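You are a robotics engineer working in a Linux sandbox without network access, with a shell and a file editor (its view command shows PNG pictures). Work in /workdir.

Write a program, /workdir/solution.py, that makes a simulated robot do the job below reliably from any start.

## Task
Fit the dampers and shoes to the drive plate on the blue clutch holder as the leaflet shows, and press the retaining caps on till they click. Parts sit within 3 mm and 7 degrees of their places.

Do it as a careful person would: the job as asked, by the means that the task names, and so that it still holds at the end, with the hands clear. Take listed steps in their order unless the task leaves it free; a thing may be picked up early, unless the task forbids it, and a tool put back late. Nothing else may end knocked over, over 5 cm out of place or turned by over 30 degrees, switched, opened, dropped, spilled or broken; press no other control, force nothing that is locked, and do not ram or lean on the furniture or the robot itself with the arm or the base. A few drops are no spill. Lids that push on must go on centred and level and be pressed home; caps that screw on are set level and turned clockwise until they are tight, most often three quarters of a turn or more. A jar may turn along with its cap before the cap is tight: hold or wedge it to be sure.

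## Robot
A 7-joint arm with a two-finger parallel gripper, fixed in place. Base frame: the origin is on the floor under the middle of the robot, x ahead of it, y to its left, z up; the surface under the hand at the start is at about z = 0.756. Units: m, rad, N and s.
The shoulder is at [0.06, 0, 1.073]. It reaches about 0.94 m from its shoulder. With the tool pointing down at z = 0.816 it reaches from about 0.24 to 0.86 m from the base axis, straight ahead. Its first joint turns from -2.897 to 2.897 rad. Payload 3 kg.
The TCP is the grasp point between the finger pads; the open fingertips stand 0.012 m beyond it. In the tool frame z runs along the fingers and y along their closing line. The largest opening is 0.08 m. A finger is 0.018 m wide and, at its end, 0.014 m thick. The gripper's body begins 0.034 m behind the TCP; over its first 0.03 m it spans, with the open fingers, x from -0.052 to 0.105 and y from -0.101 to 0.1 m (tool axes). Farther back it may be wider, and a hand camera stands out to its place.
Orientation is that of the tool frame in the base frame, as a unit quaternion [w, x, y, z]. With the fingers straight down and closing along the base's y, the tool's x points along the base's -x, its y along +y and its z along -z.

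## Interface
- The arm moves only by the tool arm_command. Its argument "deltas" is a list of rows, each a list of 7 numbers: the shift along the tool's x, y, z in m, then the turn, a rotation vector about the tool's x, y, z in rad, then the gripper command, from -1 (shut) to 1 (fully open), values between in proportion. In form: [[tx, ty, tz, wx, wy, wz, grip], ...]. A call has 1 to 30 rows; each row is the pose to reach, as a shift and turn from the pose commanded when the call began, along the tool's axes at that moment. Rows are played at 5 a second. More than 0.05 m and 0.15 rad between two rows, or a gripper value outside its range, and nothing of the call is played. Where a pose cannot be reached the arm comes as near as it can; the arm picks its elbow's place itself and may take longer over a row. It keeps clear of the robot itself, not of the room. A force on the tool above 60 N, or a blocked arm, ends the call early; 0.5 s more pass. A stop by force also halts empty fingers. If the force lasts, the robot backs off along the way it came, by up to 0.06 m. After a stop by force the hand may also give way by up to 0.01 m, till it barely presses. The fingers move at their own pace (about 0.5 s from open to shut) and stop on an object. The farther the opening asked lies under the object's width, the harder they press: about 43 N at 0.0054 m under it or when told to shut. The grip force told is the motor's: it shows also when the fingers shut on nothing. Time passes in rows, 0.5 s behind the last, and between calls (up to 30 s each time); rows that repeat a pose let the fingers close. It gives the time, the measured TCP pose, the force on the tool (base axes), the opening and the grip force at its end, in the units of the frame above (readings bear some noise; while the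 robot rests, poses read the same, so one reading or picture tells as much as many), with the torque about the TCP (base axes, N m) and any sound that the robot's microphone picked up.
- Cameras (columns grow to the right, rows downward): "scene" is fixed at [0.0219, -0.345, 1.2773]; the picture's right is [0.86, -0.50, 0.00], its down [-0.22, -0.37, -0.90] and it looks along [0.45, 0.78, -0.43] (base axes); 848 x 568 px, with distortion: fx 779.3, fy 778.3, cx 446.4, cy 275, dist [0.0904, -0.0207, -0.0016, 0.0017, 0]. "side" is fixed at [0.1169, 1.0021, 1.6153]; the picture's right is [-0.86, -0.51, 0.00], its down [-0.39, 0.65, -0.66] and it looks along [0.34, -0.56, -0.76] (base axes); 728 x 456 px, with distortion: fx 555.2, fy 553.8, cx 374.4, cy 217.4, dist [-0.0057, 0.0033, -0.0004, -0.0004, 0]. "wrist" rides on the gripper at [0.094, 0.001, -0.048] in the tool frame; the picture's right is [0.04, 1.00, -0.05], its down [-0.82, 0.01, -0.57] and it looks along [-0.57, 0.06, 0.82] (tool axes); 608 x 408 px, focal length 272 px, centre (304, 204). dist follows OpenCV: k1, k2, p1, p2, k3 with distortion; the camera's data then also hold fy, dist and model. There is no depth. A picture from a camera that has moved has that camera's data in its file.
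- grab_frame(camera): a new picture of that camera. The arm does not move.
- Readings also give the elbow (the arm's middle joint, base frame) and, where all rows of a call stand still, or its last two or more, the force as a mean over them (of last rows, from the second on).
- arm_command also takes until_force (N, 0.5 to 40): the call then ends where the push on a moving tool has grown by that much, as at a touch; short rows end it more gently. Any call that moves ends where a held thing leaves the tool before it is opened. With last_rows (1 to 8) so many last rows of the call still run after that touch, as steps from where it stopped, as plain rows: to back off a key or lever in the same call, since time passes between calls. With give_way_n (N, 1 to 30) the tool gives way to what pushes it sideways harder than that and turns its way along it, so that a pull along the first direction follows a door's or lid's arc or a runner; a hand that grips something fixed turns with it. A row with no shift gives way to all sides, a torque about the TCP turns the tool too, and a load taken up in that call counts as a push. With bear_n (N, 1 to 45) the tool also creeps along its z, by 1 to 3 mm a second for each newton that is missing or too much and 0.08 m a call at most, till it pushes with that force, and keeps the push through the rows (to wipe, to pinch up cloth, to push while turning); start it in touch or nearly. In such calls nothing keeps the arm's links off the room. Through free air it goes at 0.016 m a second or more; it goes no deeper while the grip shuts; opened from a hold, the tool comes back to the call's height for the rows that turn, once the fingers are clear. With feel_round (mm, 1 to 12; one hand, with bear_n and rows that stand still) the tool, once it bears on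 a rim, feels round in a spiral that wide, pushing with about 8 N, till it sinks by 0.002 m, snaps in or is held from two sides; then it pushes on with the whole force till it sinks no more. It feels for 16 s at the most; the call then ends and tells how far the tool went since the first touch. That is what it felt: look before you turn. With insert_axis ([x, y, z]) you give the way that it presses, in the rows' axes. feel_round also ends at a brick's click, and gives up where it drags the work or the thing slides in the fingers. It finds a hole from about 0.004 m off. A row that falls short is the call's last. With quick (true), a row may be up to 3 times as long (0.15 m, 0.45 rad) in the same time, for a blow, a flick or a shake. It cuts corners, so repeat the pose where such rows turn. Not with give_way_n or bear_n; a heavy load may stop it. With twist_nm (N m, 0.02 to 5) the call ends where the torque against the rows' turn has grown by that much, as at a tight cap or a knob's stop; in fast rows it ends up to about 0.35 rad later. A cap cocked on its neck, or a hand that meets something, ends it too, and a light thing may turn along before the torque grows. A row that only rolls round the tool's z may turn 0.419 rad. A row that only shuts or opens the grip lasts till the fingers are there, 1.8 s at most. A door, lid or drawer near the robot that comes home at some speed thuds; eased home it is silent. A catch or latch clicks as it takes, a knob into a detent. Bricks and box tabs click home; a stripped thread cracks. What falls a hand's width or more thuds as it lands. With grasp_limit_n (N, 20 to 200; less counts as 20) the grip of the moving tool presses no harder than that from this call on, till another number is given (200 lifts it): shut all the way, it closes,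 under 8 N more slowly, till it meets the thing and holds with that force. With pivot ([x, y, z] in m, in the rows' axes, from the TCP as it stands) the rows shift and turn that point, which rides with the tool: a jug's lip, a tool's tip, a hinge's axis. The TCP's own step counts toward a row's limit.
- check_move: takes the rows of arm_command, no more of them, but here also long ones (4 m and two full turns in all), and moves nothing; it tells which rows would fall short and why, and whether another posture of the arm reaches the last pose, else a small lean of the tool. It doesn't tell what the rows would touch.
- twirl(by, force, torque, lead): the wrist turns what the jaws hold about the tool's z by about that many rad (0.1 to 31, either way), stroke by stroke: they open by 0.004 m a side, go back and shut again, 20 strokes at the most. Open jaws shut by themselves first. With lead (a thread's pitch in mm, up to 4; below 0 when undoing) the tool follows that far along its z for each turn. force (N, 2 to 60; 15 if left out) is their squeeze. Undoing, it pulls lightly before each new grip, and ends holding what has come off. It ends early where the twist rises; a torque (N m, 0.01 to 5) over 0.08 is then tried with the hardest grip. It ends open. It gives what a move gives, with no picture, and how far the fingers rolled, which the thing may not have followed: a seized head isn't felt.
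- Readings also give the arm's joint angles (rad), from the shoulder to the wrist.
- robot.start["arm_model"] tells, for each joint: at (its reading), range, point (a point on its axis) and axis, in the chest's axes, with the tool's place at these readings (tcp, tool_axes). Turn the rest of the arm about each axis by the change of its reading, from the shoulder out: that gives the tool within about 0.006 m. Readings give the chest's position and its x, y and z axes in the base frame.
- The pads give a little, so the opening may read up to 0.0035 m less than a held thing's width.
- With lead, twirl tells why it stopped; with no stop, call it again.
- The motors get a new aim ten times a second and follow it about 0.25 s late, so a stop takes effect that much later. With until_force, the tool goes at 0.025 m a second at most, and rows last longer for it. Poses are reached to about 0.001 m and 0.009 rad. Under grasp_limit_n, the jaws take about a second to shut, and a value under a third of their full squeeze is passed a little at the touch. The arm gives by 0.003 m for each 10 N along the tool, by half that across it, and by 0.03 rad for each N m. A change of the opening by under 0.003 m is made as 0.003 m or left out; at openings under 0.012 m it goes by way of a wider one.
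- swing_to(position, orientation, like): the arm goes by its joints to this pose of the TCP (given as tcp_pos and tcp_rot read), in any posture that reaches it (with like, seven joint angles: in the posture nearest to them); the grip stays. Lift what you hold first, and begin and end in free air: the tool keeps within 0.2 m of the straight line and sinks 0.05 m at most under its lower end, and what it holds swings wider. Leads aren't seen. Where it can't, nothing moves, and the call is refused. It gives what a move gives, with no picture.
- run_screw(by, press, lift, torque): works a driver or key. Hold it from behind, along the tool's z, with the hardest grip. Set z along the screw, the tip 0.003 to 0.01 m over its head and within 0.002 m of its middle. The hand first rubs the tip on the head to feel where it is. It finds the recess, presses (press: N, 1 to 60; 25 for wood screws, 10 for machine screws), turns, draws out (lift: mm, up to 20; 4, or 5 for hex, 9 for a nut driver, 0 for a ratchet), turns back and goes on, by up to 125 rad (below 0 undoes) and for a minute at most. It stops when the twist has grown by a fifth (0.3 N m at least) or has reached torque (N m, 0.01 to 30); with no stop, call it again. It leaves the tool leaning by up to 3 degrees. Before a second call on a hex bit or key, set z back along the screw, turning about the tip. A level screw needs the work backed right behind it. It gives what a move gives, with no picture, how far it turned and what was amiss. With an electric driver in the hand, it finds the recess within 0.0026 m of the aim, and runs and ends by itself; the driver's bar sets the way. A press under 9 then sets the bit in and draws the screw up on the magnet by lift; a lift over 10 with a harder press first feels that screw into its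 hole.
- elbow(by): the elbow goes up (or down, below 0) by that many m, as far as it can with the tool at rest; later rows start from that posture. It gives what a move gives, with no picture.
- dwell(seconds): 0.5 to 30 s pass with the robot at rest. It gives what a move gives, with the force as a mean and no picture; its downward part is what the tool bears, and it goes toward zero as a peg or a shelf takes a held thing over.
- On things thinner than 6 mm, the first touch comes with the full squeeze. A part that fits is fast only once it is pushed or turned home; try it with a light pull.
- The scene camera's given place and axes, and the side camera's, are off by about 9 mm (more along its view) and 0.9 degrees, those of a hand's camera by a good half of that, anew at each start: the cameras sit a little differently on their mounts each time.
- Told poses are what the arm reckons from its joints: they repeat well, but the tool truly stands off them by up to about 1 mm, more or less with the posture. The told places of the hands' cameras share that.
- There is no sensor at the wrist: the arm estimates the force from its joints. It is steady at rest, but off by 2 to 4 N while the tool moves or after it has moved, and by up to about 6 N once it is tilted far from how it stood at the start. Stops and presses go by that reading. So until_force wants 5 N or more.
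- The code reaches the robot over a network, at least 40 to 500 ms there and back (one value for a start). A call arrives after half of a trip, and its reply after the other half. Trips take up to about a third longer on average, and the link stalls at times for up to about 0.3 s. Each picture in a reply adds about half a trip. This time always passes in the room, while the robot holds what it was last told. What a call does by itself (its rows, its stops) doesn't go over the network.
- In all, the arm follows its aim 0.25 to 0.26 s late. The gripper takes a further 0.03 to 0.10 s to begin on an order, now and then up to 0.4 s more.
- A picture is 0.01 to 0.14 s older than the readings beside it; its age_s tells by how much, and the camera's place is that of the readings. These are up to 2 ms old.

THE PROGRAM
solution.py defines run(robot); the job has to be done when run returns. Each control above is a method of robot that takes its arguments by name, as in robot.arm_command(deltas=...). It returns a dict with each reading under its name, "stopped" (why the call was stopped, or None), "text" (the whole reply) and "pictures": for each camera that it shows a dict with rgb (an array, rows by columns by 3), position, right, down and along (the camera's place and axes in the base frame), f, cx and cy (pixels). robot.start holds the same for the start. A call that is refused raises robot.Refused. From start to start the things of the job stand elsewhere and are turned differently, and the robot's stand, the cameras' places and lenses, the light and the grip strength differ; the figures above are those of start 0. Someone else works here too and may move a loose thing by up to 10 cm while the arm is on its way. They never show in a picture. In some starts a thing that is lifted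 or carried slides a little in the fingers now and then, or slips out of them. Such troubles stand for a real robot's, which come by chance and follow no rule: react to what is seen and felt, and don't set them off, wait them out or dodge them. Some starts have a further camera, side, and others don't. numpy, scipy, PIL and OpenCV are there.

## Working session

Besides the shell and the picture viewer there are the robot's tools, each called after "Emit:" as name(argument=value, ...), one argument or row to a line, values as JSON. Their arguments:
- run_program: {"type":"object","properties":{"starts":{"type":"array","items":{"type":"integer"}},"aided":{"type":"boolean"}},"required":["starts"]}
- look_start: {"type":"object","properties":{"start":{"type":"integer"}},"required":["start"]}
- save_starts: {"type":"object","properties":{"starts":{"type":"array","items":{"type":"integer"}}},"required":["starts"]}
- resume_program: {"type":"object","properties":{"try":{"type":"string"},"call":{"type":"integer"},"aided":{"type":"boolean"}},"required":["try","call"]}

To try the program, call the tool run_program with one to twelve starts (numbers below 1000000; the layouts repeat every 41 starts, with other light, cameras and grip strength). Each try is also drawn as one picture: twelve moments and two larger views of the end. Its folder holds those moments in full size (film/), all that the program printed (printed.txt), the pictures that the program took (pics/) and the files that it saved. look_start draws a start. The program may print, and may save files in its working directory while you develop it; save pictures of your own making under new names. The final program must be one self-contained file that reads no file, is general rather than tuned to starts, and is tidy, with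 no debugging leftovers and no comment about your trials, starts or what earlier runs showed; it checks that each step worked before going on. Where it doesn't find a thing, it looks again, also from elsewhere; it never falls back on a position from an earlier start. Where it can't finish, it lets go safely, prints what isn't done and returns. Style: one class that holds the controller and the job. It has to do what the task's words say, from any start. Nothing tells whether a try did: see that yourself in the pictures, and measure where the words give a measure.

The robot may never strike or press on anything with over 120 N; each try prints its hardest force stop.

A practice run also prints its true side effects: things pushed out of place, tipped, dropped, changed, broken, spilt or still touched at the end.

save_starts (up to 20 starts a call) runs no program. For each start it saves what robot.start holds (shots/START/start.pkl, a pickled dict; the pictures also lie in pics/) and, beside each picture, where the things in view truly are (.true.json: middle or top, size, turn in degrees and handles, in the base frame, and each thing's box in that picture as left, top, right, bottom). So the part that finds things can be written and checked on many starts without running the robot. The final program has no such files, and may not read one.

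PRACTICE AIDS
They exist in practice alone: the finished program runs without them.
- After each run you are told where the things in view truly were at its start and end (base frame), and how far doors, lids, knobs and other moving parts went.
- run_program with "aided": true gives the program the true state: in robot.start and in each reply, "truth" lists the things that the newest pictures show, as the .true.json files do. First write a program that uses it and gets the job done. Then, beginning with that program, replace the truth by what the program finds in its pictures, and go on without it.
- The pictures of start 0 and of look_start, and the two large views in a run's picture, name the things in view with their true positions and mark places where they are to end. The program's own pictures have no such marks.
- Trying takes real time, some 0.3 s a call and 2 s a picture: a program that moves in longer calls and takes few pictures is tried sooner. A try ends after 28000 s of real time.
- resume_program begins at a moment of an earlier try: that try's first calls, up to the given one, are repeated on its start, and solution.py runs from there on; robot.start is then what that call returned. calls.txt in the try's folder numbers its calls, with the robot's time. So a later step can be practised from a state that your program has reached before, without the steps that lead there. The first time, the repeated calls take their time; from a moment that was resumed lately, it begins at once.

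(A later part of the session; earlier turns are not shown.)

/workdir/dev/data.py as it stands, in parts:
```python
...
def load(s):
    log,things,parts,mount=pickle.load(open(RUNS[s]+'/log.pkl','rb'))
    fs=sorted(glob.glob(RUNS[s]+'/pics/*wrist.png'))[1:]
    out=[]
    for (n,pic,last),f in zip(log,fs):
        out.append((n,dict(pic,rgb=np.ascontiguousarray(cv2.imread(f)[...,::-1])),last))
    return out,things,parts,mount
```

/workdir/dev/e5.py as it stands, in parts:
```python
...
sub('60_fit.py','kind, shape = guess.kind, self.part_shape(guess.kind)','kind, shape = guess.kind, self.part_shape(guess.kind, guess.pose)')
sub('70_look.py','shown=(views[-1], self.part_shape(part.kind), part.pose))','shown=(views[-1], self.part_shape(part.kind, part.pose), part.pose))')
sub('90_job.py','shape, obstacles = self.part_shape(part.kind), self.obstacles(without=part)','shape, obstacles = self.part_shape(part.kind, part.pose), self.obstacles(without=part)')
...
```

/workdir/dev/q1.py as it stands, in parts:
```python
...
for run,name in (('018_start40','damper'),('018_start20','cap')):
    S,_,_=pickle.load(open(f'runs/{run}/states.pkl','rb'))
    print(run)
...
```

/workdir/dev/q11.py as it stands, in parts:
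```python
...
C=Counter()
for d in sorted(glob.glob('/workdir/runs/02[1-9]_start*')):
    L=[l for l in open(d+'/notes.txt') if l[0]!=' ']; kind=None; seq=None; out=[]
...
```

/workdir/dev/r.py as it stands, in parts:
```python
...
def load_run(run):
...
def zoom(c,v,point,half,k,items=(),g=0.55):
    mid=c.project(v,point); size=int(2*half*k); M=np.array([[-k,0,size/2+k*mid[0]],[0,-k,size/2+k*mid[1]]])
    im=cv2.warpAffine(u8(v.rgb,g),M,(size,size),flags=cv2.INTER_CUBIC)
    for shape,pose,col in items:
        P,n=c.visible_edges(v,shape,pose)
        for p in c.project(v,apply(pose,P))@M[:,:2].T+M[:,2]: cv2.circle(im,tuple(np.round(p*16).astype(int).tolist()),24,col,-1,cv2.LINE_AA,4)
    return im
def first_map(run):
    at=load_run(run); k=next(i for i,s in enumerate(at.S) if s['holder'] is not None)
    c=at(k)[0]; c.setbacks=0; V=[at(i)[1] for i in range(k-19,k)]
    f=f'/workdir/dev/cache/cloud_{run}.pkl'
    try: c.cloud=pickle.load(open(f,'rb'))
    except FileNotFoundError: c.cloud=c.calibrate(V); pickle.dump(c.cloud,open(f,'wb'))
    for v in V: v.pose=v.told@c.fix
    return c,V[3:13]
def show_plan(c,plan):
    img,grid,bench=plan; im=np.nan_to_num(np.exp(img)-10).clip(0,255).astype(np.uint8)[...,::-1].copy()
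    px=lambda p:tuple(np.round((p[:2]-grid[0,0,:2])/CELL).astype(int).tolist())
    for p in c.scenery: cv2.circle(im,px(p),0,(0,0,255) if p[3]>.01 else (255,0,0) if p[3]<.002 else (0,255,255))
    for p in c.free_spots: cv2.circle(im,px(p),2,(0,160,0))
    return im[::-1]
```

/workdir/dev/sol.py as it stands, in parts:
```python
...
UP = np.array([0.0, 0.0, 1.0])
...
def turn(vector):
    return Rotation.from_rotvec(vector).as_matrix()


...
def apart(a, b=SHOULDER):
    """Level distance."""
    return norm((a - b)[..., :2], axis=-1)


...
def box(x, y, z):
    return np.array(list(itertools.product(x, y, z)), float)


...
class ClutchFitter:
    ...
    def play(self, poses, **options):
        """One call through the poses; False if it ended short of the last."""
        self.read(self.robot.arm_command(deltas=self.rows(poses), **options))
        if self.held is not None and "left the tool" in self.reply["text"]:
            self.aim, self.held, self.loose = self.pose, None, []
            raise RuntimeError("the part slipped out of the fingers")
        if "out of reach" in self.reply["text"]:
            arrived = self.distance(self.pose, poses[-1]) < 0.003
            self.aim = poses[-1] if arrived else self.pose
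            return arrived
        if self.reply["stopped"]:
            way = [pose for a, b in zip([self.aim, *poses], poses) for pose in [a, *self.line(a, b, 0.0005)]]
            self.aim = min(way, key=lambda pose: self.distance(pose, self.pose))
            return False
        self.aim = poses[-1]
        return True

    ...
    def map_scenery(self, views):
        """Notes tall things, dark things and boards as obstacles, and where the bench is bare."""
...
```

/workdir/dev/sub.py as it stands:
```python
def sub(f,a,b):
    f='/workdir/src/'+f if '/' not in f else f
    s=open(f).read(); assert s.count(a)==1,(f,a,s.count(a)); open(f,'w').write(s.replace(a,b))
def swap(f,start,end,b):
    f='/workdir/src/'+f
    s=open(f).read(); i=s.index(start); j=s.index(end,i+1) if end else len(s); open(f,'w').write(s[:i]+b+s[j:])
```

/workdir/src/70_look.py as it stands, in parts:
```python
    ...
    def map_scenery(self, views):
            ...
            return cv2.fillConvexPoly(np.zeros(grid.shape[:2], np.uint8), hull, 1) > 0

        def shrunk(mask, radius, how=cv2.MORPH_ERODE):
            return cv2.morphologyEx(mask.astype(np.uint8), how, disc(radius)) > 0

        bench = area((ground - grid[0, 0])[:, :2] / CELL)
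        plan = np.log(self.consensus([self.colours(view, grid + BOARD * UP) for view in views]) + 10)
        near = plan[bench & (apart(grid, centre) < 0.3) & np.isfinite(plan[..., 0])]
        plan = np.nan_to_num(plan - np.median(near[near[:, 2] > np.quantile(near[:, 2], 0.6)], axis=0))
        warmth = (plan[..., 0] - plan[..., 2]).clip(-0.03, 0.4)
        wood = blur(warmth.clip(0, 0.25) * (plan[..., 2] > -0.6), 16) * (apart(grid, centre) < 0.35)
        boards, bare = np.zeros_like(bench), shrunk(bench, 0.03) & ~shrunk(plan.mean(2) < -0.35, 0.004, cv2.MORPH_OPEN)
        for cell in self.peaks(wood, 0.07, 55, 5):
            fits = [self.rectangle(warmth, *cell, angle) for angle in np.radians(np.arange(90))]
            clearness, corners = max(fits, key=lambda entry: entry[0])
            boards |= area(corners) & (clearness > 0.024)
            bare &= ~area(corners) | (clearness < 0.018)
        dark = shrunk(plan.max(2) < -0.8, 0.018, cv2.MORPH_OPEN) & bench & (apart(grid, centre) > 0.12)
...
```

Emit:
run_program(
  starts=[26,28,30,31,33,34],
  aided=true,
)

```text
start 26: the program ran to its end; ended at 381 s after 232 calls; force stops 0; side effects: none; picture: runs/026_start26/film.png
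truly, at the start (base frame, m): clutch holder middle [0.224, 0.502, 0.797], turned -122.0 degrees; rubber damper middle [0.365, 0.478, 0.782], turned -42.0 degrees; clutch shoe middle [0.107, 0.615, 0.783], turned -103.0 degrees; rubber damper middle [0.416, 0.462, 0.782], turned 17.0 degrees; clutch shoe middle [0.14, 0.742, 0.783], turned -95.0 degrees; rubber damper middle [0.305, 0.369, 0.772], turned -160.0 degrees; clutch shoe middle [0.197, 0.699, 0.783], turned 48.0 degrees; retaining cap middle [0.318, 0.428, 0.781], turned -38.0 degrees; retaining cap middle [0.342, 0.456, 0.781], turned 140.0 degrees; retaining cap middle [0.408, 0.413, 0.781], turned -71.0 degrees; damper board middle [0.368, 0.466, 0.771], turned -22.0 degrees; shoe board middle [0.107, 0.676, 0.771], turned -42.0 degrees; broken clip middle [0.333, 0.653, 0.767], turned 122.0 degrees
truly, at the end (base frame, m): clutch holder middle [0.224, 0.502, 0.797], turned -122.0 degrees; rubber damper middle [0.231, 0.463, 0.809], turned -25.0 degrees; clutch shoe middle [0.107, 0.615, 0.783], turned -103.0 degrees; rubber damper middle [0.187, 0.515, 0.809], turned 85.0 degrees; clutch shoe middle [0.14, 0.742, 0.783], turned -95.0 degrees; rubber damper middle [0.193, 0.5, 0.809], turned 113.0 degrees; clutch shoe middle [0.197, 0.699, 0.783], turned 48.0 degrees; retaining cap middle [0.318, 0.428, 0.781], turned -38.0 degrees; retaining cap middle [0.342, 0.456, 0.781], turned 140.0 degrees; retaining cap middle [0.408, 0.413, 0.781], turned -71.0 degrees; damper board middle [0.368, 0.466, 0.771], turned -22.0 degrees; shoe board middle [0.107, 0.676, 0.771], turned -42.0 degrees; broken clip middle [0.333, 0.653, 0.767], turned 122.0 degrees
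Setback: there is no room or reach for the hand.
Setback: there is no room or reach for the hand.
Setback: there is no room or reach for the hand.
Setback: injected drop.
Setback: something is in the way to the damper.
Not done: 1 damper(s), 3 shoe(s), 3 cap(s) not fitted.

start 28: the program ran to its end; ended at 1176 s after 504 calls; force stops 0; side effects: cl shoe0 on the floor; picture: runs/026_start28/film.png
truly, at the start (base frame, m): clutch holder middle [0.684, 0.178, 0.791], turned -33.0 degrees; rubber damper middle [0.69, -0.029, 0.774], turned 165.0 degrees; clutch shoe middle [0.606, 0.486, 0.773], turned -98.0 degrees; rubber damper middle [0.582, 0.022, 0.774], turned 130.0 degrees; clutch shoe middle [0.731, 0.401, 0.774], turned 131.0 degrees; rubber damper middle [0.634, 0.036, 0.774], turned 122.0 degrees; clutch shoe middle [0.823, 0.463, 0.774], turned -100.0 degrees; retaining cap middle [0.754, -0.03, 0.763], turned 112.0 degrees; retaining cap middle [0.599, -0.009, 0.773], turned -102.0 degrees; retaining cap middle [0.594, 0.05, 0.773], turned -174.0 degrees
truly, at the end (base frame, m): clutch holder middle [0.685, 0.179, 0.791], turned -33.0 degrees; rubber damper middle [0.669, 0.139, 0.805], turned -167.0 degrees; clutch shoe middle [0.801, 0.766, 0.02], turned -167.0 degrees; rubber damper middle [0.728, 0.186, 0.805], turned 44.0 degrees; clutch shoe middle [0.656, 0.157, 0.806], turned 176.0 degrees; rubber damper middle [0.658, 0.213, 0.805], turned 97.0 degrees; clutch shoe middle [0.603, -0.104, 0.78], turned -109.0 degrees; retaining cap middle [0.754, -0.03, 0.763], turned 112.0 degrees; retaining cap middle [0.599, -0.009, 0.773], turned -102.0 degrees; retaining cap middle [0.594, 0.05, 0.773], turned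 -174.0 degrees; damper board middle [0.665, 0.017, 0.762], turned -108.0 degrees
Setback: injected drop.
Setback: the part slipped out of the fingers.
Setback: no loose shoe is to be seen.
Setback: no loose shoe is to be seen.
Setback: no loose shoe is to be seen.
Setback: no loose shoe is to be seen.
Not done: 2 shoe(s), 3 cap(s) not fitted.

start 30: the program ran to its end; ended at 510 s after 269 calls; force stops 0; side effects: none; picture: runs/026_start30/film.png
truly, at the start (base frame, m): clutch holder middle [0.142, 0.499, 0.782], turned 77.0 degrees; rubber damper middle [0.288, 0.39, 0.767], turned 34.0 degrees; clutch shoe middle [0.017, 0.567, 0.764], turned -29.0 degrees; rubber damper middle [0.344, 0.482, 0.767], turned 17.0 degrees; clutch shoe middle [0.104, 0.707, 0.767], turned -62.0 degrees; rubber damper middle [0.308, 0.455, 0.767], turned -124.0 degrees; clutch shoe middle [0.03, 0.766, 0.767], turned 21.0 degrees; retaining cap middle [0.238, 0.382, 0.766], turned -34.0 degrees; retaining cap middle [0.25, 0.442, 0.766], turned 177.0 degrees; retaining cap middle [0.391, 0.498, 0.755], turned 178.0 degrees; shoe board middle [0.003, 0.683, 0.755], turned -40.0 degrees; damper board middle [0.277, 0.437, 0.755], turned -22.0 degrees; broken clip middle [0.27, 0.679, 0.752], turned -61.0 degrees
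truly, at the end (base frame, m): clutch holder middle [0.143, 0.5, 0.782], turned 76.0 degrees; rubber damper middle [0.167, 0.516, 0.794], turned 107.0 degrees; clutch shoe middle [0.017, 0.567, 0.764], turned -29.0 degrees; rubber damper middle [0.121, 0.467, 0.794], turned -14.0 degrees; clutch shoe middle [0.104, 0.707, 0.767], turned -62.0 degrees; rubber damper middle [0.124, 0.536, 0.794], turned -105.0 degrees; clutch shoe middle [0.03, 0.766, 0.767], turned 21.0 degrees; retaining cap middle [0.238, 0.382, 0.766], turned -34.0 degrees; retaining cap middle [0.25, 0.442, 0.766], turned 177.0 degrees; retaining cap middle [0.391, 0.498, 0.755], turned 178.0 degrees; damper board middle [0.277, 0.437, 0.755], turned -22.0 degrees; broken clip middle [0.27, 0.679, 0.752], turned -61.0 degrees; shoe board middle [0.003, 0.683, 0.755], turned -40.0 degrees
Setback: injected drop.
Setback: something is in the way to the damper.
Setback: something is in the way to the damper.
Setback: something is in the way to the damper.
Setback: something is in the way to the damper.
Not done: 1 damper(s), 3 shoe(s), 3 cap(s) not fitted.

start 31: the program ran to its end; ended at 802 s after 458 calls; force stops 0; side effects: none; picture: runs/026_start31/film.png
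truly, at the start (base frame, m): clutch holder middle [0.58, 0.037, 0.797], turned 80.0 degrees; rubber damper middle [0.627, -0.093, 0.782], turned 152.0 degrees; clutch shoe middle [0.534, 0.302, 0.778], turned -50.0 degrees; rubber damper middle [0.536, -0.086, 0.782], turned -148.0 degrees; clutch shoe middle [0.642, 0.259, 0.784], turned 94.0 degrees; rubber damper middle [0.624, -0.175, 0.773], turned -53.0 degrees; clutch shoe middle [0.753, 0.204, 0.78], turned 115.0 degrees; retaining cap middle [0.67, -0.175, 0.772], turned 80.0 degrees; retaining cap middle [0.516, -0.165, 0.772], turned -80.0 degrees; retaining cap middle [0.586, -0.126, 0.781], turned -31.0 degrees; damper board middle [0.597, -0.095, 0.771], turned -75.0 degrees
truly, at the end (base frame, m): clutch holder middle [0.58, 0.038, 0.797], turned 80.0 degrees; rubber damper middle [0.618, 0.039, 0.809], turned 141.0 degrees; clutch shoe middle [0.631, 0.087, 0.774], turned -7.0 degrees; rubber damper middle [0.56, 0.07, 0.809], turned -18.0 degrees; clutch shoe middle [0.608, 0.023, 0.81], turned -71.0 degrees; rubber damper middle [0.562, 0.004, 0.809], turned 9.0 degrees; clutch shoe middle [0.552, 0.02, 0.81], turned 169.0 degrees; retaining cap middle [0.67, -0.175, 0.772], turned 80.0 degrees; retaining cap middle [0.516, -0.165, 0.772], turned -80.0 degrees; retaining cap middle [0.586, -0.126, 0.781], turned -31.0 degrees; damper board middle [0.597, -0.095, 0.771], turned -75.0 degrees; shoe board middle [0.645, 0.237, 0.772], turned -100.0 degrees; broken clip middle [0.761, -0.012, 0.769], turned -63.0 degrees
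Setback: injected drop.
Setback: injected drop.
Setback: there is no room or reach for the hand.
Setback: there is no room or reach for the hand.
Setback: there is no room or reach for the hand.
Setback: there is no room or reach for the hand.
Not done: 1 shoe(s), 3 cap(s) not fitted.

start 33: the program ran to its end; ended at 452 s after 238 calls; force stops 0; side effects: none; picture: runs/026_start33/film.png
truly, at the start (base frame, m): clutch holder middle [0.302, 0.496, 0.789], turned 176.0 degrees; rubber damper middle [0.344, 0.321, 0.774], turned -171.0 degrees; clutch shoe middle [0.12, 0.575, 0.774], turned 41.0 degrees; rubber damper middle [0.436, 0.381, 0.774], turned -127.0 degrees; clutch shoe middle [0.177, 0.625, 0.774], turned -18.0 degrees; rubber damper middle [0.345, 0.352, 0.774], turned 3.0 degrees; clutch shoe middle [0.272, 0.672, 0.774], turned 148.0 degrees; retaining cap middle [0.442, 0.323, 0.773], turned 8.0 degrees; retaining cap middle [0.381, 0.411, 0.773], turned -41.0 degrees; retaining cap middle [0.322, 0.276, 0.762], turned 129.0 degrees; damper board middle [0.408, 0.359, 0.762], turned -40.0 degrees; broken clip middle [0.447, 0.501, 0.758], turned -99.0 degrees; rag middle [0.703, 0.305, 0.775], its own corners [[0.692, 0.31, 0.766], [0.733, 0.309, 0.757], [0.819, 0.415, 0.758], [0.603, 0.329, 0.762]], 45% lying open
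truly, at the end (base frame, m): clutch holder middle [0.302, 0.497, 0.789], turned 176.0 degrees; rubber damper middle [0.297, 0.537, 0.802], turned -147.0 degrees; clutch shoe middle [0.12, 0.575, 0.774], turned 41.0 degrees; rubber damper middle [0.27, 0.472, 0.802], turned -160.0 degrees; clutch shoe middle [0.177, 0.625, 0.774], turned -18.0 degrees; rubber damper middle [0.276, 0.485, 0.802], turned 70.0 degrees; clutch shoe middle [0.272, 0.672, 0.774], turned 148.0 degrees; retaining cap middle [0.442, 0.323, 0.773], turned 8.0 degrees; retaining cap middle [0.381, 0.411, 0.773], turned -41.0 degrees; retaining cap middle [0.322, 0.276, 0.762], turned 129.0 degrees; damper board middle [0.408, 0.359, 0.762], turned -40.0 degrees; broken clip middle [0.447, 0.501, 0.758], turned -99.0 degrees; shoe board middle [0.183, 0.616, 0.761], turned -45.0 degrees
Setback: injected drop.
Setback: no loose damper is to be seen.
Setback: there is no room or reach for the hand.
Setback: there is no room or reach for the hand.
Setback: there is no room or reach for the hand.
Not done: 1 damper(s), 3 shoe(s), 3 cap(s) not fitted.

start 34: the program ran to its end; ended at 838 s after 473 calls; force stops 0; side effects: none; picture: runs/026_start34/film.png
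truly, at the start (base frame, m): clutch holder middle [0.447, 0.3, 0.789], turned 149.0 degrees; rubber damper middle [0.504, 0.062, 0.774], turned -79.0 degrees; clutch shoe middle [0.391, 0.438, 0.776], turned 100.0 degrees; rubber damper middle [0.529, 0.18, 0.774], turned -98.0 degrees; clutch shoe middle [0.497, 0.45, 0.776], turned 16.0 degrees; rubber damper middle [0.575, 0.165, 0.774], turned -74.0 degrees; clutch shoe middle [0.556, 0.523, 0.776], turned 35.0 degrees; retaining cap middle [0.556, 0.125, 0.773], turned 60.0 degrees; retaining cap middle [0.616, 0.065, 0.764], turned -1.0 degrees; retaining cap middle [0.427, 0.131, 0.764], turned -161.0 degrees; shoe board middle [0.481, 0.452, 0.764], turned -83.0 degrees
truly, at the end (base frame, m): clutch holder middle [0.444, 0.299, 0.789], turned 150.0 degrees; rubber damper middle [0.407, 0.291, 0.8], turned -96.0 degrees; clutch shoe middle [0.387, 0.625, 0.779], turned 168.0 degrees; rubber damper middle [0.469, 0.271, 0.8], turned -28.0 degrees; clutch shoe middle [0.45, 0.268, 0.801], turned -121.0 degrees; rubber damper middle [0.456, 0.335, 0.8], turned -40.0 degrees; clutch shoe middle [0.469, 0.321, 0.801], turned -1.0 degrees; retaining cap middle [0.556, 0.125, 0.773], turned 60.0 degrees; retaining cap middle [0.616, 0.065, 0.764], turned -1.0 degrees; retaining cap middle [0.427, 0.131, 0.764], turned -161.0 degrees; damper board middle [0.547, 0.141, 0.763], turned -62.0 degrees; shoe board middle [0.481, 0.452, 0.764], turned -83.0 degrees; broken clip middle [0.661, 0.264, 0.76], turned -120.0 degrees
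Setback: injected drop.
Setback: no loose shoe is to be seen.
Setback: there is no room or reach for the hand.
Setback: there is no room or reach for the hand.
Setback: there is no room or reach for the hand.
Setback: there is no room or reach for the hand.
Not done: 1 shoe(s), 3 cap(s) not fitted.
```

```bash
cd /workdir; echo == 26; grep -B3 "SETBACK there" runs/026_start26/notes.txt | cut -c1-170 | head -14; grep -A3 "SETBACK there" runs/026_start26/notes.txt | tail -3 | cut -c1-120; echo == 28; grep -B6 SLIP runs/026_start28/notes.txt | cut -c1-130; for s in 28 31 34; do echo == $s; grep -B4 -A12 "INJECT flip" runs/026_start$s/notes.txt | cut -c1-130 | grep -v " list \| map "; done
```

```text
== 26
156 track 0.78 [ 0.1 -0.1 -0. ] 0.01 #32
156 seated damper 0.49 0.16 [-0.  -0.  -0.4] #32
166 examine damper 0.89 [0.305 0.369 0.771] 0.00 T[ 0.  -0.5  0.8] 0 #34
166 SETBACK there is no room or reach for the hand
177 examine damper 0.89 [0.305 0.369 0.771] 0.00 T[-0.  -0.3  0.6] 0 #36
177 SETBACK there is no room or reach for the hand
188 examine damper 0.89 [0.305 0.369 0.772] 0.00 T[ 0.1 -0.3  0.3] 0 #38
188 SETBACK there is no room or reach for the hand
199 examine damper 0.89 [0.305 0.369 0.771] 0.00 T[-0.2 -0.4  0.8] 0 #40
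199 grasp 5.22 27.22 [46.   0.  10.3] False
203 hover 0.82 [-0.3 -0.1 -0. ] #41
== 28
708 track 0.77 [1.  1.5 0. ] -0.28 #83
708 seated shoe 0.78 0.50 [-0.1  0.1  0.1] #83
720 examine shoe 0.78 [0.608 0.483 0.774] 14.07 T[ 0.2  0.2 -0.4] 14 #85
720 grasp 0.83 0.83 [ -6.1 -10.6  -9.4] True
725 hover 0.78 [-0.2 -0.2 -0. ] #86
732 grip 29.10 29.30 [-0.1  0.2  0.7]
735 SLIP shoe from holder 310 height 46
== 28
571 examine shoe 0.78 [0.824 0.46  0.774] 0.20 T[ 0.7  0.1 -0.4] 0 #71
571 grasp 5.76 5.76 [-26.7 -26.9  -0.2] False
577 hover 0.75 [-0.9 -0.4 -0. ] #72
584 grip 28.50 29.30 [0.8 0.3 0.4]
588 INJECT flip 
588 set down 1.32 1.32 [ 0.616 -0.115  0.809] [-49.3  84.8  -0. ]
601 STOP fit_next>set_down>put_at>lower stopped in row 12: the force on the tool changed by as much as was asked; the commanded po
601 felt [0.3 0.7 4.3] [-1.3  2.1  0.8]
603 felt [0.5 0.6 4.2] [-3.4  1.1 -1.2]
603 touch [-0.2 -0.   3.9] [-3.4  1.1 -1.2]
620 released 0.00
630 examine shoe 0.16 [ 0.63  -0.126  0.759] 167.97 T[-26.1  19.   21.5] 90 #74
646 examine shoe 0.04 [ 0.617 -0.127  0.766] 6.25 T[-11.   25.2  13.7] 90 #76
659 examine shoe 0.82 [0.728 0.402 0.774] 0.25 T[-0.4 -0.7 -0.4] 0 #78
659 grasp 0.18 0.18 [-109.7    0.1   -0.2] True
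668 hover 0.88 [-0.1 -0.2  0. ] #79
675 grip 28.80 29.30 [-0.178 -0.943  0.867]
== 31
420 examine shoe 0.77 [0.64  0.262 0.784] 0.15 T[-0.2 -0.1 -0.1] 0 #66
420 grasp 3.65 3.65 [200.9 -32.1  -0.1] False
429 hover 0.82 [-0.1 -0.5  0. ] #67
434 grip 26.20 26.03 [-0.3 -0.3 -0.9]
437 INJECT flip 
437 set down 0.52 0.52 [0.61 0.4  0.82] [76.5 84.8  0. ]
464 released 0.00
477 examine shoe 0.74 [0.603 0.406 0.774] 178.94 T[-0.3 -0.7 -0. ] 180 #69
489 examine shoe 0.76 [0.603 0.406 0.774] 179.40 T[-0.4 -0.8  0.1] 180 #71
489 grasp 4.06 4.06 [-94.4 -27.    0.7] False
492 hover 0.62 [ 0.2 -0.3  0. ] #72
497 grip 26.20 26.03 [-0.   0.2 -0.3]
500 set down 0.29 0.29 [0.601 0.416 0.82 ] [76.3 84.8  0. ]
529 released 0.00
542 examine shoe 0.76 [0.599 0.41  0.774] 0.11 T[-0.3 -1.  -0. ] 0 #74
542 grasp 0.12 0.12 [-102.9   -0.     0.1] True
549 hover 0.83 [-0. -0. -0.] #75
== 34
405 examine shoe 0.76 [0.388 0.439 0.776] 0.44 T[-0.3  1.3  0.2] 0 #66
405 grasp 3.71 3.71 [178.9 -31.9  -0.5] False
414 hover 0.83 [0.3 0.8 0. ] #67
419 grip 26.00 25.81 [-0.1  0.4  0.4]
422 INJECT flip 
422 set down 0.64 0.64 [0.385 0.597 0.811] [102.   84.8   0. ]
446 released 0.00
459 examine shoe 0.32 [0.386 0.614 0.772] 9.55 T[0.1 7.1 7.8] 90 #69
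472 examine shoe 0.16 [0.386 0.627 0.774] 154.27 T[-0.1 -5.7  3.7] 90 #71
482 examine shoe 0.82 [0.499 0.452 0.776] 0.63 T[-0.2  1.5 -0. ] 0 #73
482 grasp 0.14 0.14 [102.1  -0.   -0.6] True
486 hover 0.81 [0.1 0.4 0. ] #74
491 grip 25.70 25.81 [ 0.1  0.2 -0.4]
494 held 0.80 [0.3 4.  7.6] [-0.3  0.2 -0.6] 25.70 T[-0.8 -0.1  0.3] 0 #75
502 held 0.85 [0.4 4.  7.5] [-0.1 -0.1  0. ] 25.70 T[-1.5  0.5  0.7] 0 #76
502 track 0.77 [-0.7 -0.3  0. ] -0.15 #76
502 pin 0.73 [-0.1 -0.1  0. ] #76
```

```bash
cd /workdir/dev; cat > q9.py <<'EOF'
from r import *
row=[]
for run,i,p,h in (('026_start26',34,[0.305,0.369,0.771],150),('026_start28',86,[0.608,0.483,0.774],170),('026_start28',84,[0.608,0.483,0.774],170),('026_start28',74,[0.603,-0.104,0.78],150),('026_start34',69,[0.387,0.625,0.779],150)):
    at=load_run(run); c,v=at(i); row.append(zoom(c,v,np.array(p),h,170/h)[:339,:339])
a=cv2.imread('/workdir/runs/026_start26/plan.png'); b=cv2.imread('/workdir/runs/026_start28/plan.png')
top=np.hstack(row); bot=np.hstack([cv2.resize(x,(847,847)) for x in (a,b)])
cv2.imwrite('o.png',np.vstack([top[:,:1694],bot]))
EOF
python q9.py; grep -n " 73[0-9]\.\| 72[89]\." ../runs/026_start28/calls.txt | cut -c1-220; head -3 ../runs/026_start28/calls.txt
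```

```text
336:336 729.3 s arm_command
337:337 730.7 s arm_command
338:338 732.5 s arm_command
339:339 734.3 s arm_command
340:340 735.2 s arm_command
341:341 738.0 s arm_command
1 0.3 s grab_frame
2 6.0 s arm_command
3 6.6 s grab_frame
```

View /workdir/dev/o.png

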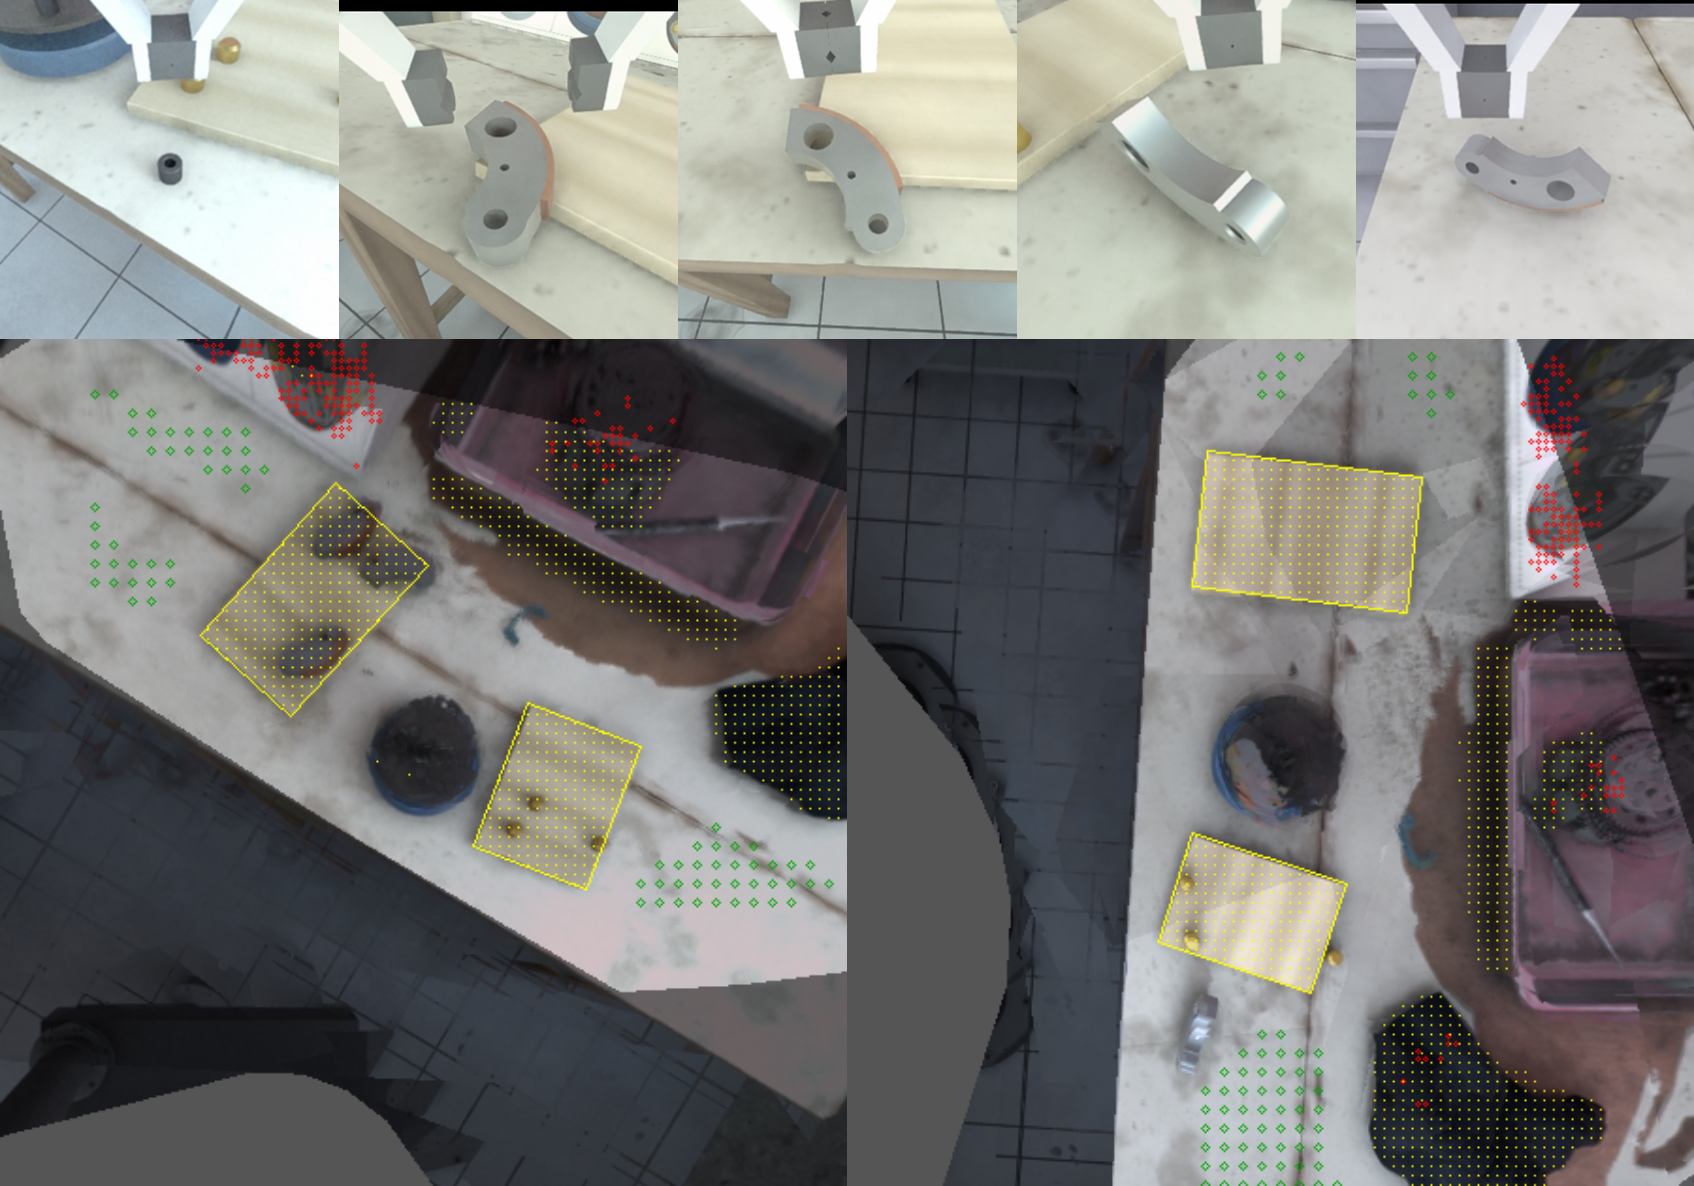

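```bash
cd /workdir/dev; cat > q13.py <<'EOF'
from r import *
import re
np.set_printoptions(precision=3,suppress=True,linewidth=170)
for d in sorted(glob.glob('/workdir/runs/02[1-9]_start*')):
    L=[l for l in open(d+'/notes.txt') if 'SETBACK' in l and ('slipped' in l or 'left the' in l)]
    if not L: continue
    S=pickle.load(open(d+'/states.pkl','rb'))[0]
    for l in L:
        t=int(l.split()[0]); b=[s for s in S if s['time']<t][-1]
        kind=b['held'].kind if b['held'] else min(b['loose'],key=lambda p:apart(p.pose[:3,3],b['pose'][:3,3])).kind
        def seen(ss): return {tuple(np.round(x['centre'],3)):x.get('tilt') for s in ss for x in s['truth'] if kind in x['name'] and 'board' not in x['name']}
        old=seen([s for s in S if s['time']<t]); new=seen([s for s in S if t<s['time']<t+35])
        print(d.split('/')[-1],t,kind,'last tcp',b['pose'][:3,3],'dt %.0f'%(t-b['time']),'holder',b['holder'][:2,3],[(np.array(k),v) for k,v in new.items() if min(norm(np.subtract(k,o)) for o in old)>.002])
at=load_run('026_start26'); c,v=at(34)
print([(p.kind,p.pose[:3,3],round(p.score,2)) for p in c.loose])
c,V=first_map('026_start26'); P={}
c.note=lambda *a,plan=None,**k:P.update(p=plan); c.map_scenery(V)
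print(c.bench,c.scenery[apart(c.scenery[:,:3],np.array([.305,.369,0]))<.035][:12])
cv2.imwrite('o.png',cv2.resize(show_plan(c,P['p']),(900,900)))
EOF
python q13.py
```

```text
021_start1 333 shoe last tcp [0.138 0.702 0.829] dt 7 holder [0.337 0.613] [(array([0.121, 0.7  , 0.785]), 0)]
021_start13 104 damper last tcp [0.597 0.494 0.825] dt 2 holder [0.337 0.603] [(array([0.49 , 0.591, 0.77 ]), 90)]
021_start13 355 shoe last tcp [0.286 0.809 0.825] dt 7 holder [0.338 0.603] [(array([0.268, 0.811, 0.782]), 0)]
021_start13 416 shoe last tcp [0.276 0.807 0.833] dt 2 holder [0.338 0.603] [(array([0.265, 0.777, 0.782]), 0)]
021_start36 359 shoe last tcp [0.126 0.602 0.819] dt 2 holder [0.333 0.592] [(array([0.158, 0.627, 0.769]), 0)]
022_start15 206 damper last tcp [0.521 0.265 0.816] dt 3 holder [0.35  0.376] [(array([0.465, 0.334, 0.771]), 90)]
022_start27 241 shoe last tcp [0.497 0.448 0.818] dt 2 holder [0.458 0.191] [(array([0.493, 0.455, 0.768]), 0)]
023_start13 191 damper last tcp [0.529 0.462 0.825] dt 4 holder [0.338 0.603] [(array([0.419, 0.571, 0.771]), 0)]
025_start12 501 shoe last tcp [0.092 0.837 0.819] dt 3 holder [0.272 0.621] [(array([0.231, 0.709, 0.76 ]), 180)]
025_start24 740 shoe last tcp [0.323 0.638 0.866] dt 9 holder [0.321 0.606] []
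025_start25 114 damper last tcp [0.498 0.293 0.813] dt 8 holder [0.464 0.403] []
026_start28 735 shoe last tcp [0.6   0.48  0.818] dt 9 holder [0.685 0.18 ] [(array([0.801, 0.766, 0.02 ]), 90)]
[('shoe', array([0.108, 0.612, 0.783]), np.float64(0.78)), ('shoe', array([0.141, 0.74 , 0.783]), np.float64(0.77)), ('shoe', array([0.196, 0.703, 0.782]), np.float64(0.71)), ('cap', array([0.341, 0.456, 0.781]), np.float64(0.61)), ('cap', array([0.407, 0.413, 0.781]), np.float64(0.69)), ('cap', array([0.317, 0.429, 0.782]), np.float64(0.58)), ('damper', array([0.305, 0.369, 0.775]), np.float64(0.63))]
0.7654027708037032 [[0.284 0.342 0.775 0.003]
 [0.294 0.342 0.775 0.003]
 [0.304 0.342 0.775 0.003]
 [0.314 0.342 0.775 0.003]
 [0.324 0.342 0.775 0.003]
 [0.284 0.352 0.775 0.003]
 [0.294 0.352 0.775 0.003]
 [0.304 0.352 0.775 0.003]
 [0.314 0.352 0.775 0.003]
 [0.324 0.352 0.775 0.003]
 [0.334 0.352 0.775 0.003]
 [0.274 0.362 0.775 0.003]]
```

View /workdir/dev/o.png

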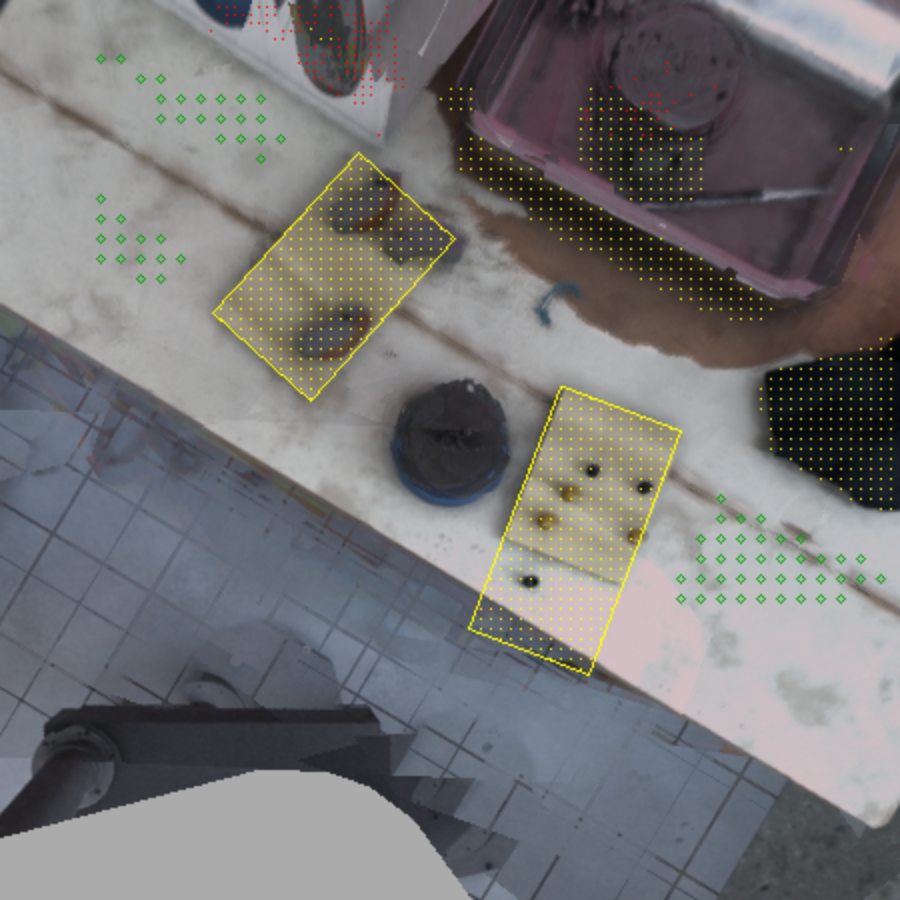

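```bash
cd /workdir/dev; cat > q14.py <<'EOF'
from r import *
from multiprocessing import Pool
cv2.setNumThreads(1)
runs={}
for d in sorted(glob.glob('/workdir/runs/02[1-9]_start*')): runs[int(d.split('start')[-1])]=d.split('/')[-1]
def one(run):
    c,V=first_map(run); c.map_scenery(V); S=load_run(run).S
    B={t['name']:t for s in S[:22] for t in s['truth'] if t['name'].endswith('board') and 'size' in t}
    P=c.scenery[abs(c.scenery[:,3]-.0025)<1e-6,:3]; out=np.full(len(P),9.); cov=[]
    for t in B.values():
        l=abs((P-t['centre'])@turn(UP*np.radians(t['yaw'])))[:,:2]-np.array(t['size'][:2])/2
        out=np.minimum(out,l.max(1))
        cor=box((-.5,.5),(-.5,.5),[0])*t['size']@turn(UP*np.radians(t['yaw'])).T+t['centre']
        cov.append(round(1e3*apart(cor[:,None],P).min(1).max()))
    return run.split('start')[-1],round(out.max()*1e3),cov
if __name__=='__main__':
    print([r for r in Pool(4).map(one,runs.values()) if r[1]>5 or max(r[2])>6],len(runs))
EOF
nproc; export OMP_NUM_THREADS=1 OPENBLAS_NUM_THREADS=1; python q14.py; python - <<'EOF'
from sub import *
sub('70_look.py','''        plan = np.nan_to_num(plan - np.median(near''','''        glare = plan[..., 2] > np.log(255)
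        plan = np.nan_to_num(plan - np.median(near''')
sub('70_look.py','warmth = (plan[..., 0] - plan[..., 2]).clip(-0.03, 0.4)','warmth = (plan[..., 0] - plan[..., 2]).clip(-0.03, 0.4) * ~glare')
EOF
python q14.py
```

```text
2
[('13', 6, [3, 3]), ('2', 9, [3, 4]), ('20', 14, [4, 5]), ('22', 6, [3, 4]), ('29', 9, [2, 2]), ('32', 11, [4, 24]), ('36', 7, [5, 6]), ('11', 8, [2, 2]), ('15', 6, [3, 3]), ('19', 6, [4, 3]), ('21', 7, [3, 2]), ('27', 8, [3, 3]), ('6', 6, [3, 3]), ('0', 10, [1, 4]), ('12', 8, [2, 4]), ('16', 7, [4, 2]), ('17', 6, [4, 94]), ('26', 100, [4, 1]), ('30', 5, [2, 34]), ('31', 13, [2, 4])] 33
[('13', 6, [3, 3]), ('2', 9, [3, 4]), ('20', 16, [4, 5]), ('22', 6, [3, 4]), ('29', 9, [2, 2]), ('32', 11, [4, 24]), ('36', 7, [5, 6]), ('11', 8, [2, 2]), ('15', 6, [3, 3]), ('19', 6, [4, 3]), ('21', 7, [3, 2]), ('27', 8, [3, 3]), ('6', 6, [3, 3]), ('0', 10, [1, 4]), ('12', 8, [2, 4]), ('16', 7, [4, 2]), ('17', 6, [4, 94]), ('30', 5, [2, 34]), ('31', 13, [2, 4])] 33
```

```bash
cd /workdir; for s in 28 34; do echo == $s; awk '/INJECT flip/{f=1} f' runs/026_start$s/notes.txt | grep "list shoe\|fallen shoe\|examine shoe\|SETBACK" | tail -22 | cut -c1-110; done; for s in 26 30 33 31; do echo == $s; tail -12 runs/026_start$s/notes.txt | grep -v felt | cut -c1-120; done; cd dev;  cat > q9.py <<'EOF'
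from r import *
row=[]
for run,p in (('026_start26',[0.193,0.5,0.809]),('026_start30',[0.167,0.516,0.794]),('026_start33',[0.276,0.485,0.802]),('026_start31',[0.631,0.087,0.774])):
    at=load_run(run); n=len(at.S); col=[]
    for i in (n-2,n-4):
        c,v=at(i); col.append(zoom(c,v,np.array(p),100,1.7))
    row.append(np.vstack(col))
cv2.imwrite('o.png',np.hstack(row))
EOF
python q9.py
```

```text
== 28
815 SETBACK no loose shoe is to be seen
925 fallen shoe 0.37 0.37 [0.691 0.14  0.806] 177.54
925 fallen shoe 0.33 0.39 [0.682 0.222 0.791] 10.44
925 fallen shoe 0.29 0.36 [0.725 0.163 0.792] 13.84
925 fallen shoe 0.29 0.30 [0.721 0.203 0.791] 171.69
925 fallen shoe 0.29 0.33 [0.648 0.192 0.797] 160.88
925 SETBACK no loose shoe is to be seen
990 list shoe 0.36 0.37 [0.591 0.028 0.765] 176.22
990 list shoe 0.30 0.33 [0.602 0.065 0.761] 15.81
1030 fallen shoe 0.36 0.44 [0.691 0.14  0.807] 177.55
1030 fallen shoe 0.33 0.38 [0.682 0.222 0.791] 10.93
1030 fallen shoe 0.29 0.33 [0.719 0.153 0.791] 168.79
1030 fallen shoe 0.29 0.30 [0.718 0.207 0.79 ] 173.68
1030 fallen shoe 0.29 0.33 [0.646 0.191 0.798] 157.51
1030 SETBACK no loose shoe is to be seen
1098 list shoe 0.32 0.37 [0.593 0.026 0.766] 167.93
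1139 fallen shoe 0.37 0.46 [0.691 0.14  0.807] 178.36
1139 fallen shoe 0.32 0.39 [0.681 0.222 0.791] 9.95
1139 fallen shoe 0.29 0.33 [0.719 0.153 0.792] 165.57
1139 fallen shoe 0.29 0.33 [0.647 0.189 0.8  ] 161.02
1139 fallen shoe 0.29 0.31 [0.721 0.203 0.791] 171.76
1139 SETBACK no loose shoe is to be seen
== 34
627 fallen shoe 0.42 0.61 [0.477 0.288 0.801] 179.09
627 fallen shoe 0.34 0.38 [0.443 0.335 0.8  ] 176.61
627 fallen shoe 0.31 0.38 [0.409 0.31  0.79 ] 15.82
627 fallen shoe 0.28 0.45 [0.416 0.276 0.792] 160.98
627 SETBACK no loose shoe is to be seen
682 list shoe 0.44 0.45 [0.385 0.614 0.771] 4.68
713 fallen shoe 0.41 0.62 [0.478 0.288 0.801] 179.32
713 fallen shoe 0.34 0.40 [0.443 0.335 0.8  ] 177.15
713 fallen shoe 0.31 0.36 [0.41  0.312 0.792] 24.38
713 fallen shoe 0.28 0.43 [0.416 0.276 0.794] 153.85
748 examine shoe 0.59 [0.477 0.285 0.801] 179.41 T[ -7.5 -13.9  -1. ] 0 #119
760 examine shoe 0.54 [0.477 0.286 0.801] 179.14 T[ -7.9 -15.2  -1.1] 0 #121
760 SETBACK there is no room or reach for the hand
770 examine shoe 0.61 [0.476 0.285 0.801] 179.47 T[ -7.4 -14.2  -1. ] 0 #123
783 examine shoe 0.58 [0.477 0.288 0.801] 179.28 T[ -8.4 -16.9  -0.9] 0 #125
783 SETBACK there is no room or reach for the hand
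793 examine shoe 0.57 [0.477 0.285 0.8  ] 179.02 T[ -7.7 -13.7  -0.4] 0 #127
806 examine shoe 0.54 [0.476 0.285 0.801] 179.34 T[ -7.4 -14.   -1.1] 0 #129
806 SETBACK there is no room or reach for the hand
816 examine shoe 0.60 [0.477 0.288 0.801] 179.33 T[ -8.5 -16.7  -1.1] 0 #131
829 examine shoe 0.55 [0.478 0.288 0.801] 179.57 T[ -8.5 -16.6  -1.3] 0 #133
829 SETBACK there is no room or reach for the hand
== 26
312 fallen damper 0.14512491 0.27 [0.238 0.55  0.799] 70.57
312 fallen damper 0.12317228 0.20 [0.273 0.503 0.8  ] 77.81
312 fallen damper 0.121852875 0.22 [0.261 0.472 0.803] 74.67
312 fallen damper 0.115617275 0.54 [0.193 0.5   0.809] 0.00
350 examine damper 0.55 [0.193 0.5   0.81 ] 2.07 T[-0.1  0.4 -0.7] 0 #63
363 examine damper 0.56 [0.193 0.5   0.809] 1.97 T[-0.2  0.1 -0.2] 0 #65
363 grasp 4.82 10.15 [ -7.9   0.  -10.3] False
372 hover 0.60 [-0.3 -0.3  0. ] #66
375 touch [-0.5 -0.1 14.8] [ 1.  -0.3  0.7]
375 SETBACK something is in the way to the damper
== 30
466 touch [ 0.4  0.5 17.5] [0.8 0.6 1.4]
466 SETBACK something is in the way to the damper
477 examine damper 0.42 [0.167 0.516 0.794] 0.60 T[ 0.1  0.4 -0.4] 0 #73
491 examine damper 0.62 [0.167 0.516 0.794] 0.00 T[ 0.2  0.2 -0.1] 0 #75
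491 grasp 0.34 22.97 [-17.2   0.    0. ] True
499 hover 0.52 [-0.2  0.  -0. ] #76
503 touch [-0.7  0.1 10.6] [-0.6 -0.7 -1.2]
503 SETBACK something is in the way to the damper
== 33
380 list damper 0.7077193 0.11 [0.196 0.275 0.765] 0.00
380 list damper 0.628788 0.16 [0.388 0.439 0.757] 0.00
380 list damper 0.60199046 0.43 [0.563 0.786 0.767] 137.77
380 list damper 0.5986476 0.64 [0.289 0.601 0.757] 100.37
380 list damper 0.54640484 0.23 [0.252 0.278 0.752] 0.00
380 list damper 0.5363126 0.15 [0.166 0.294 0.765] 0.00
413 examine damper 0.25 [0.571 0.78  0.758] 95.56 T[-6.  -4.5  5.1] 104 #68
416 SETBACK there is no room or reach for the hand
426 examine damper 0.23 [0.555 0.789 0.772] 61.09 T[ 10.5 -13.8  -8.7] 104 #71
430 SETBACK there is no room or reach for the hand
440 examine damper 0.28 [0.556 0.788 0.775] 89.80 T[  8.5 -13.2 -11.8] 104 #74
443 SETBACK there is no room or reach for the hand
== 31
736 list damper 0.5075226 0.15 [0.483 0.307 0.771] 0.00
736 list damper 0.48444033 0.15 [ 0.45  -0.244  0.776] 0.00
736 list damper 0.4522915 0.18 [ 0.739 -0.014  0.771] 0.00
736 list damper 0.45098686 0.18 [ 0.455 -0.301  0.764] 0.00
757 examine shoe 0.81 [0.634 0.09  0.774] 0.56 T[-0.3 -0.3 -0.3] 0 #105
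757 SETBACK there is no room or reach for the hand
769 examine shoe 0.83 [0.634 0.09  0.774] 0.92 T[-0.3 -0.4  0.1] 0 #107
769 SETBACK there is no room or reach for the hand
781 examine shoe 0.83 [0.634 0.089 0.774] 1.08 T[-0.2 -0.2 -0.1] 0 #109
781 SETBACK there is no room or reach for the hand
793 examine shoe 0.83 [0.634 0.09  0.774] 0.72 T[-0.5 -0.4  0.2] 0 #111
793 SETBACK there is no room or reach for the hand
```

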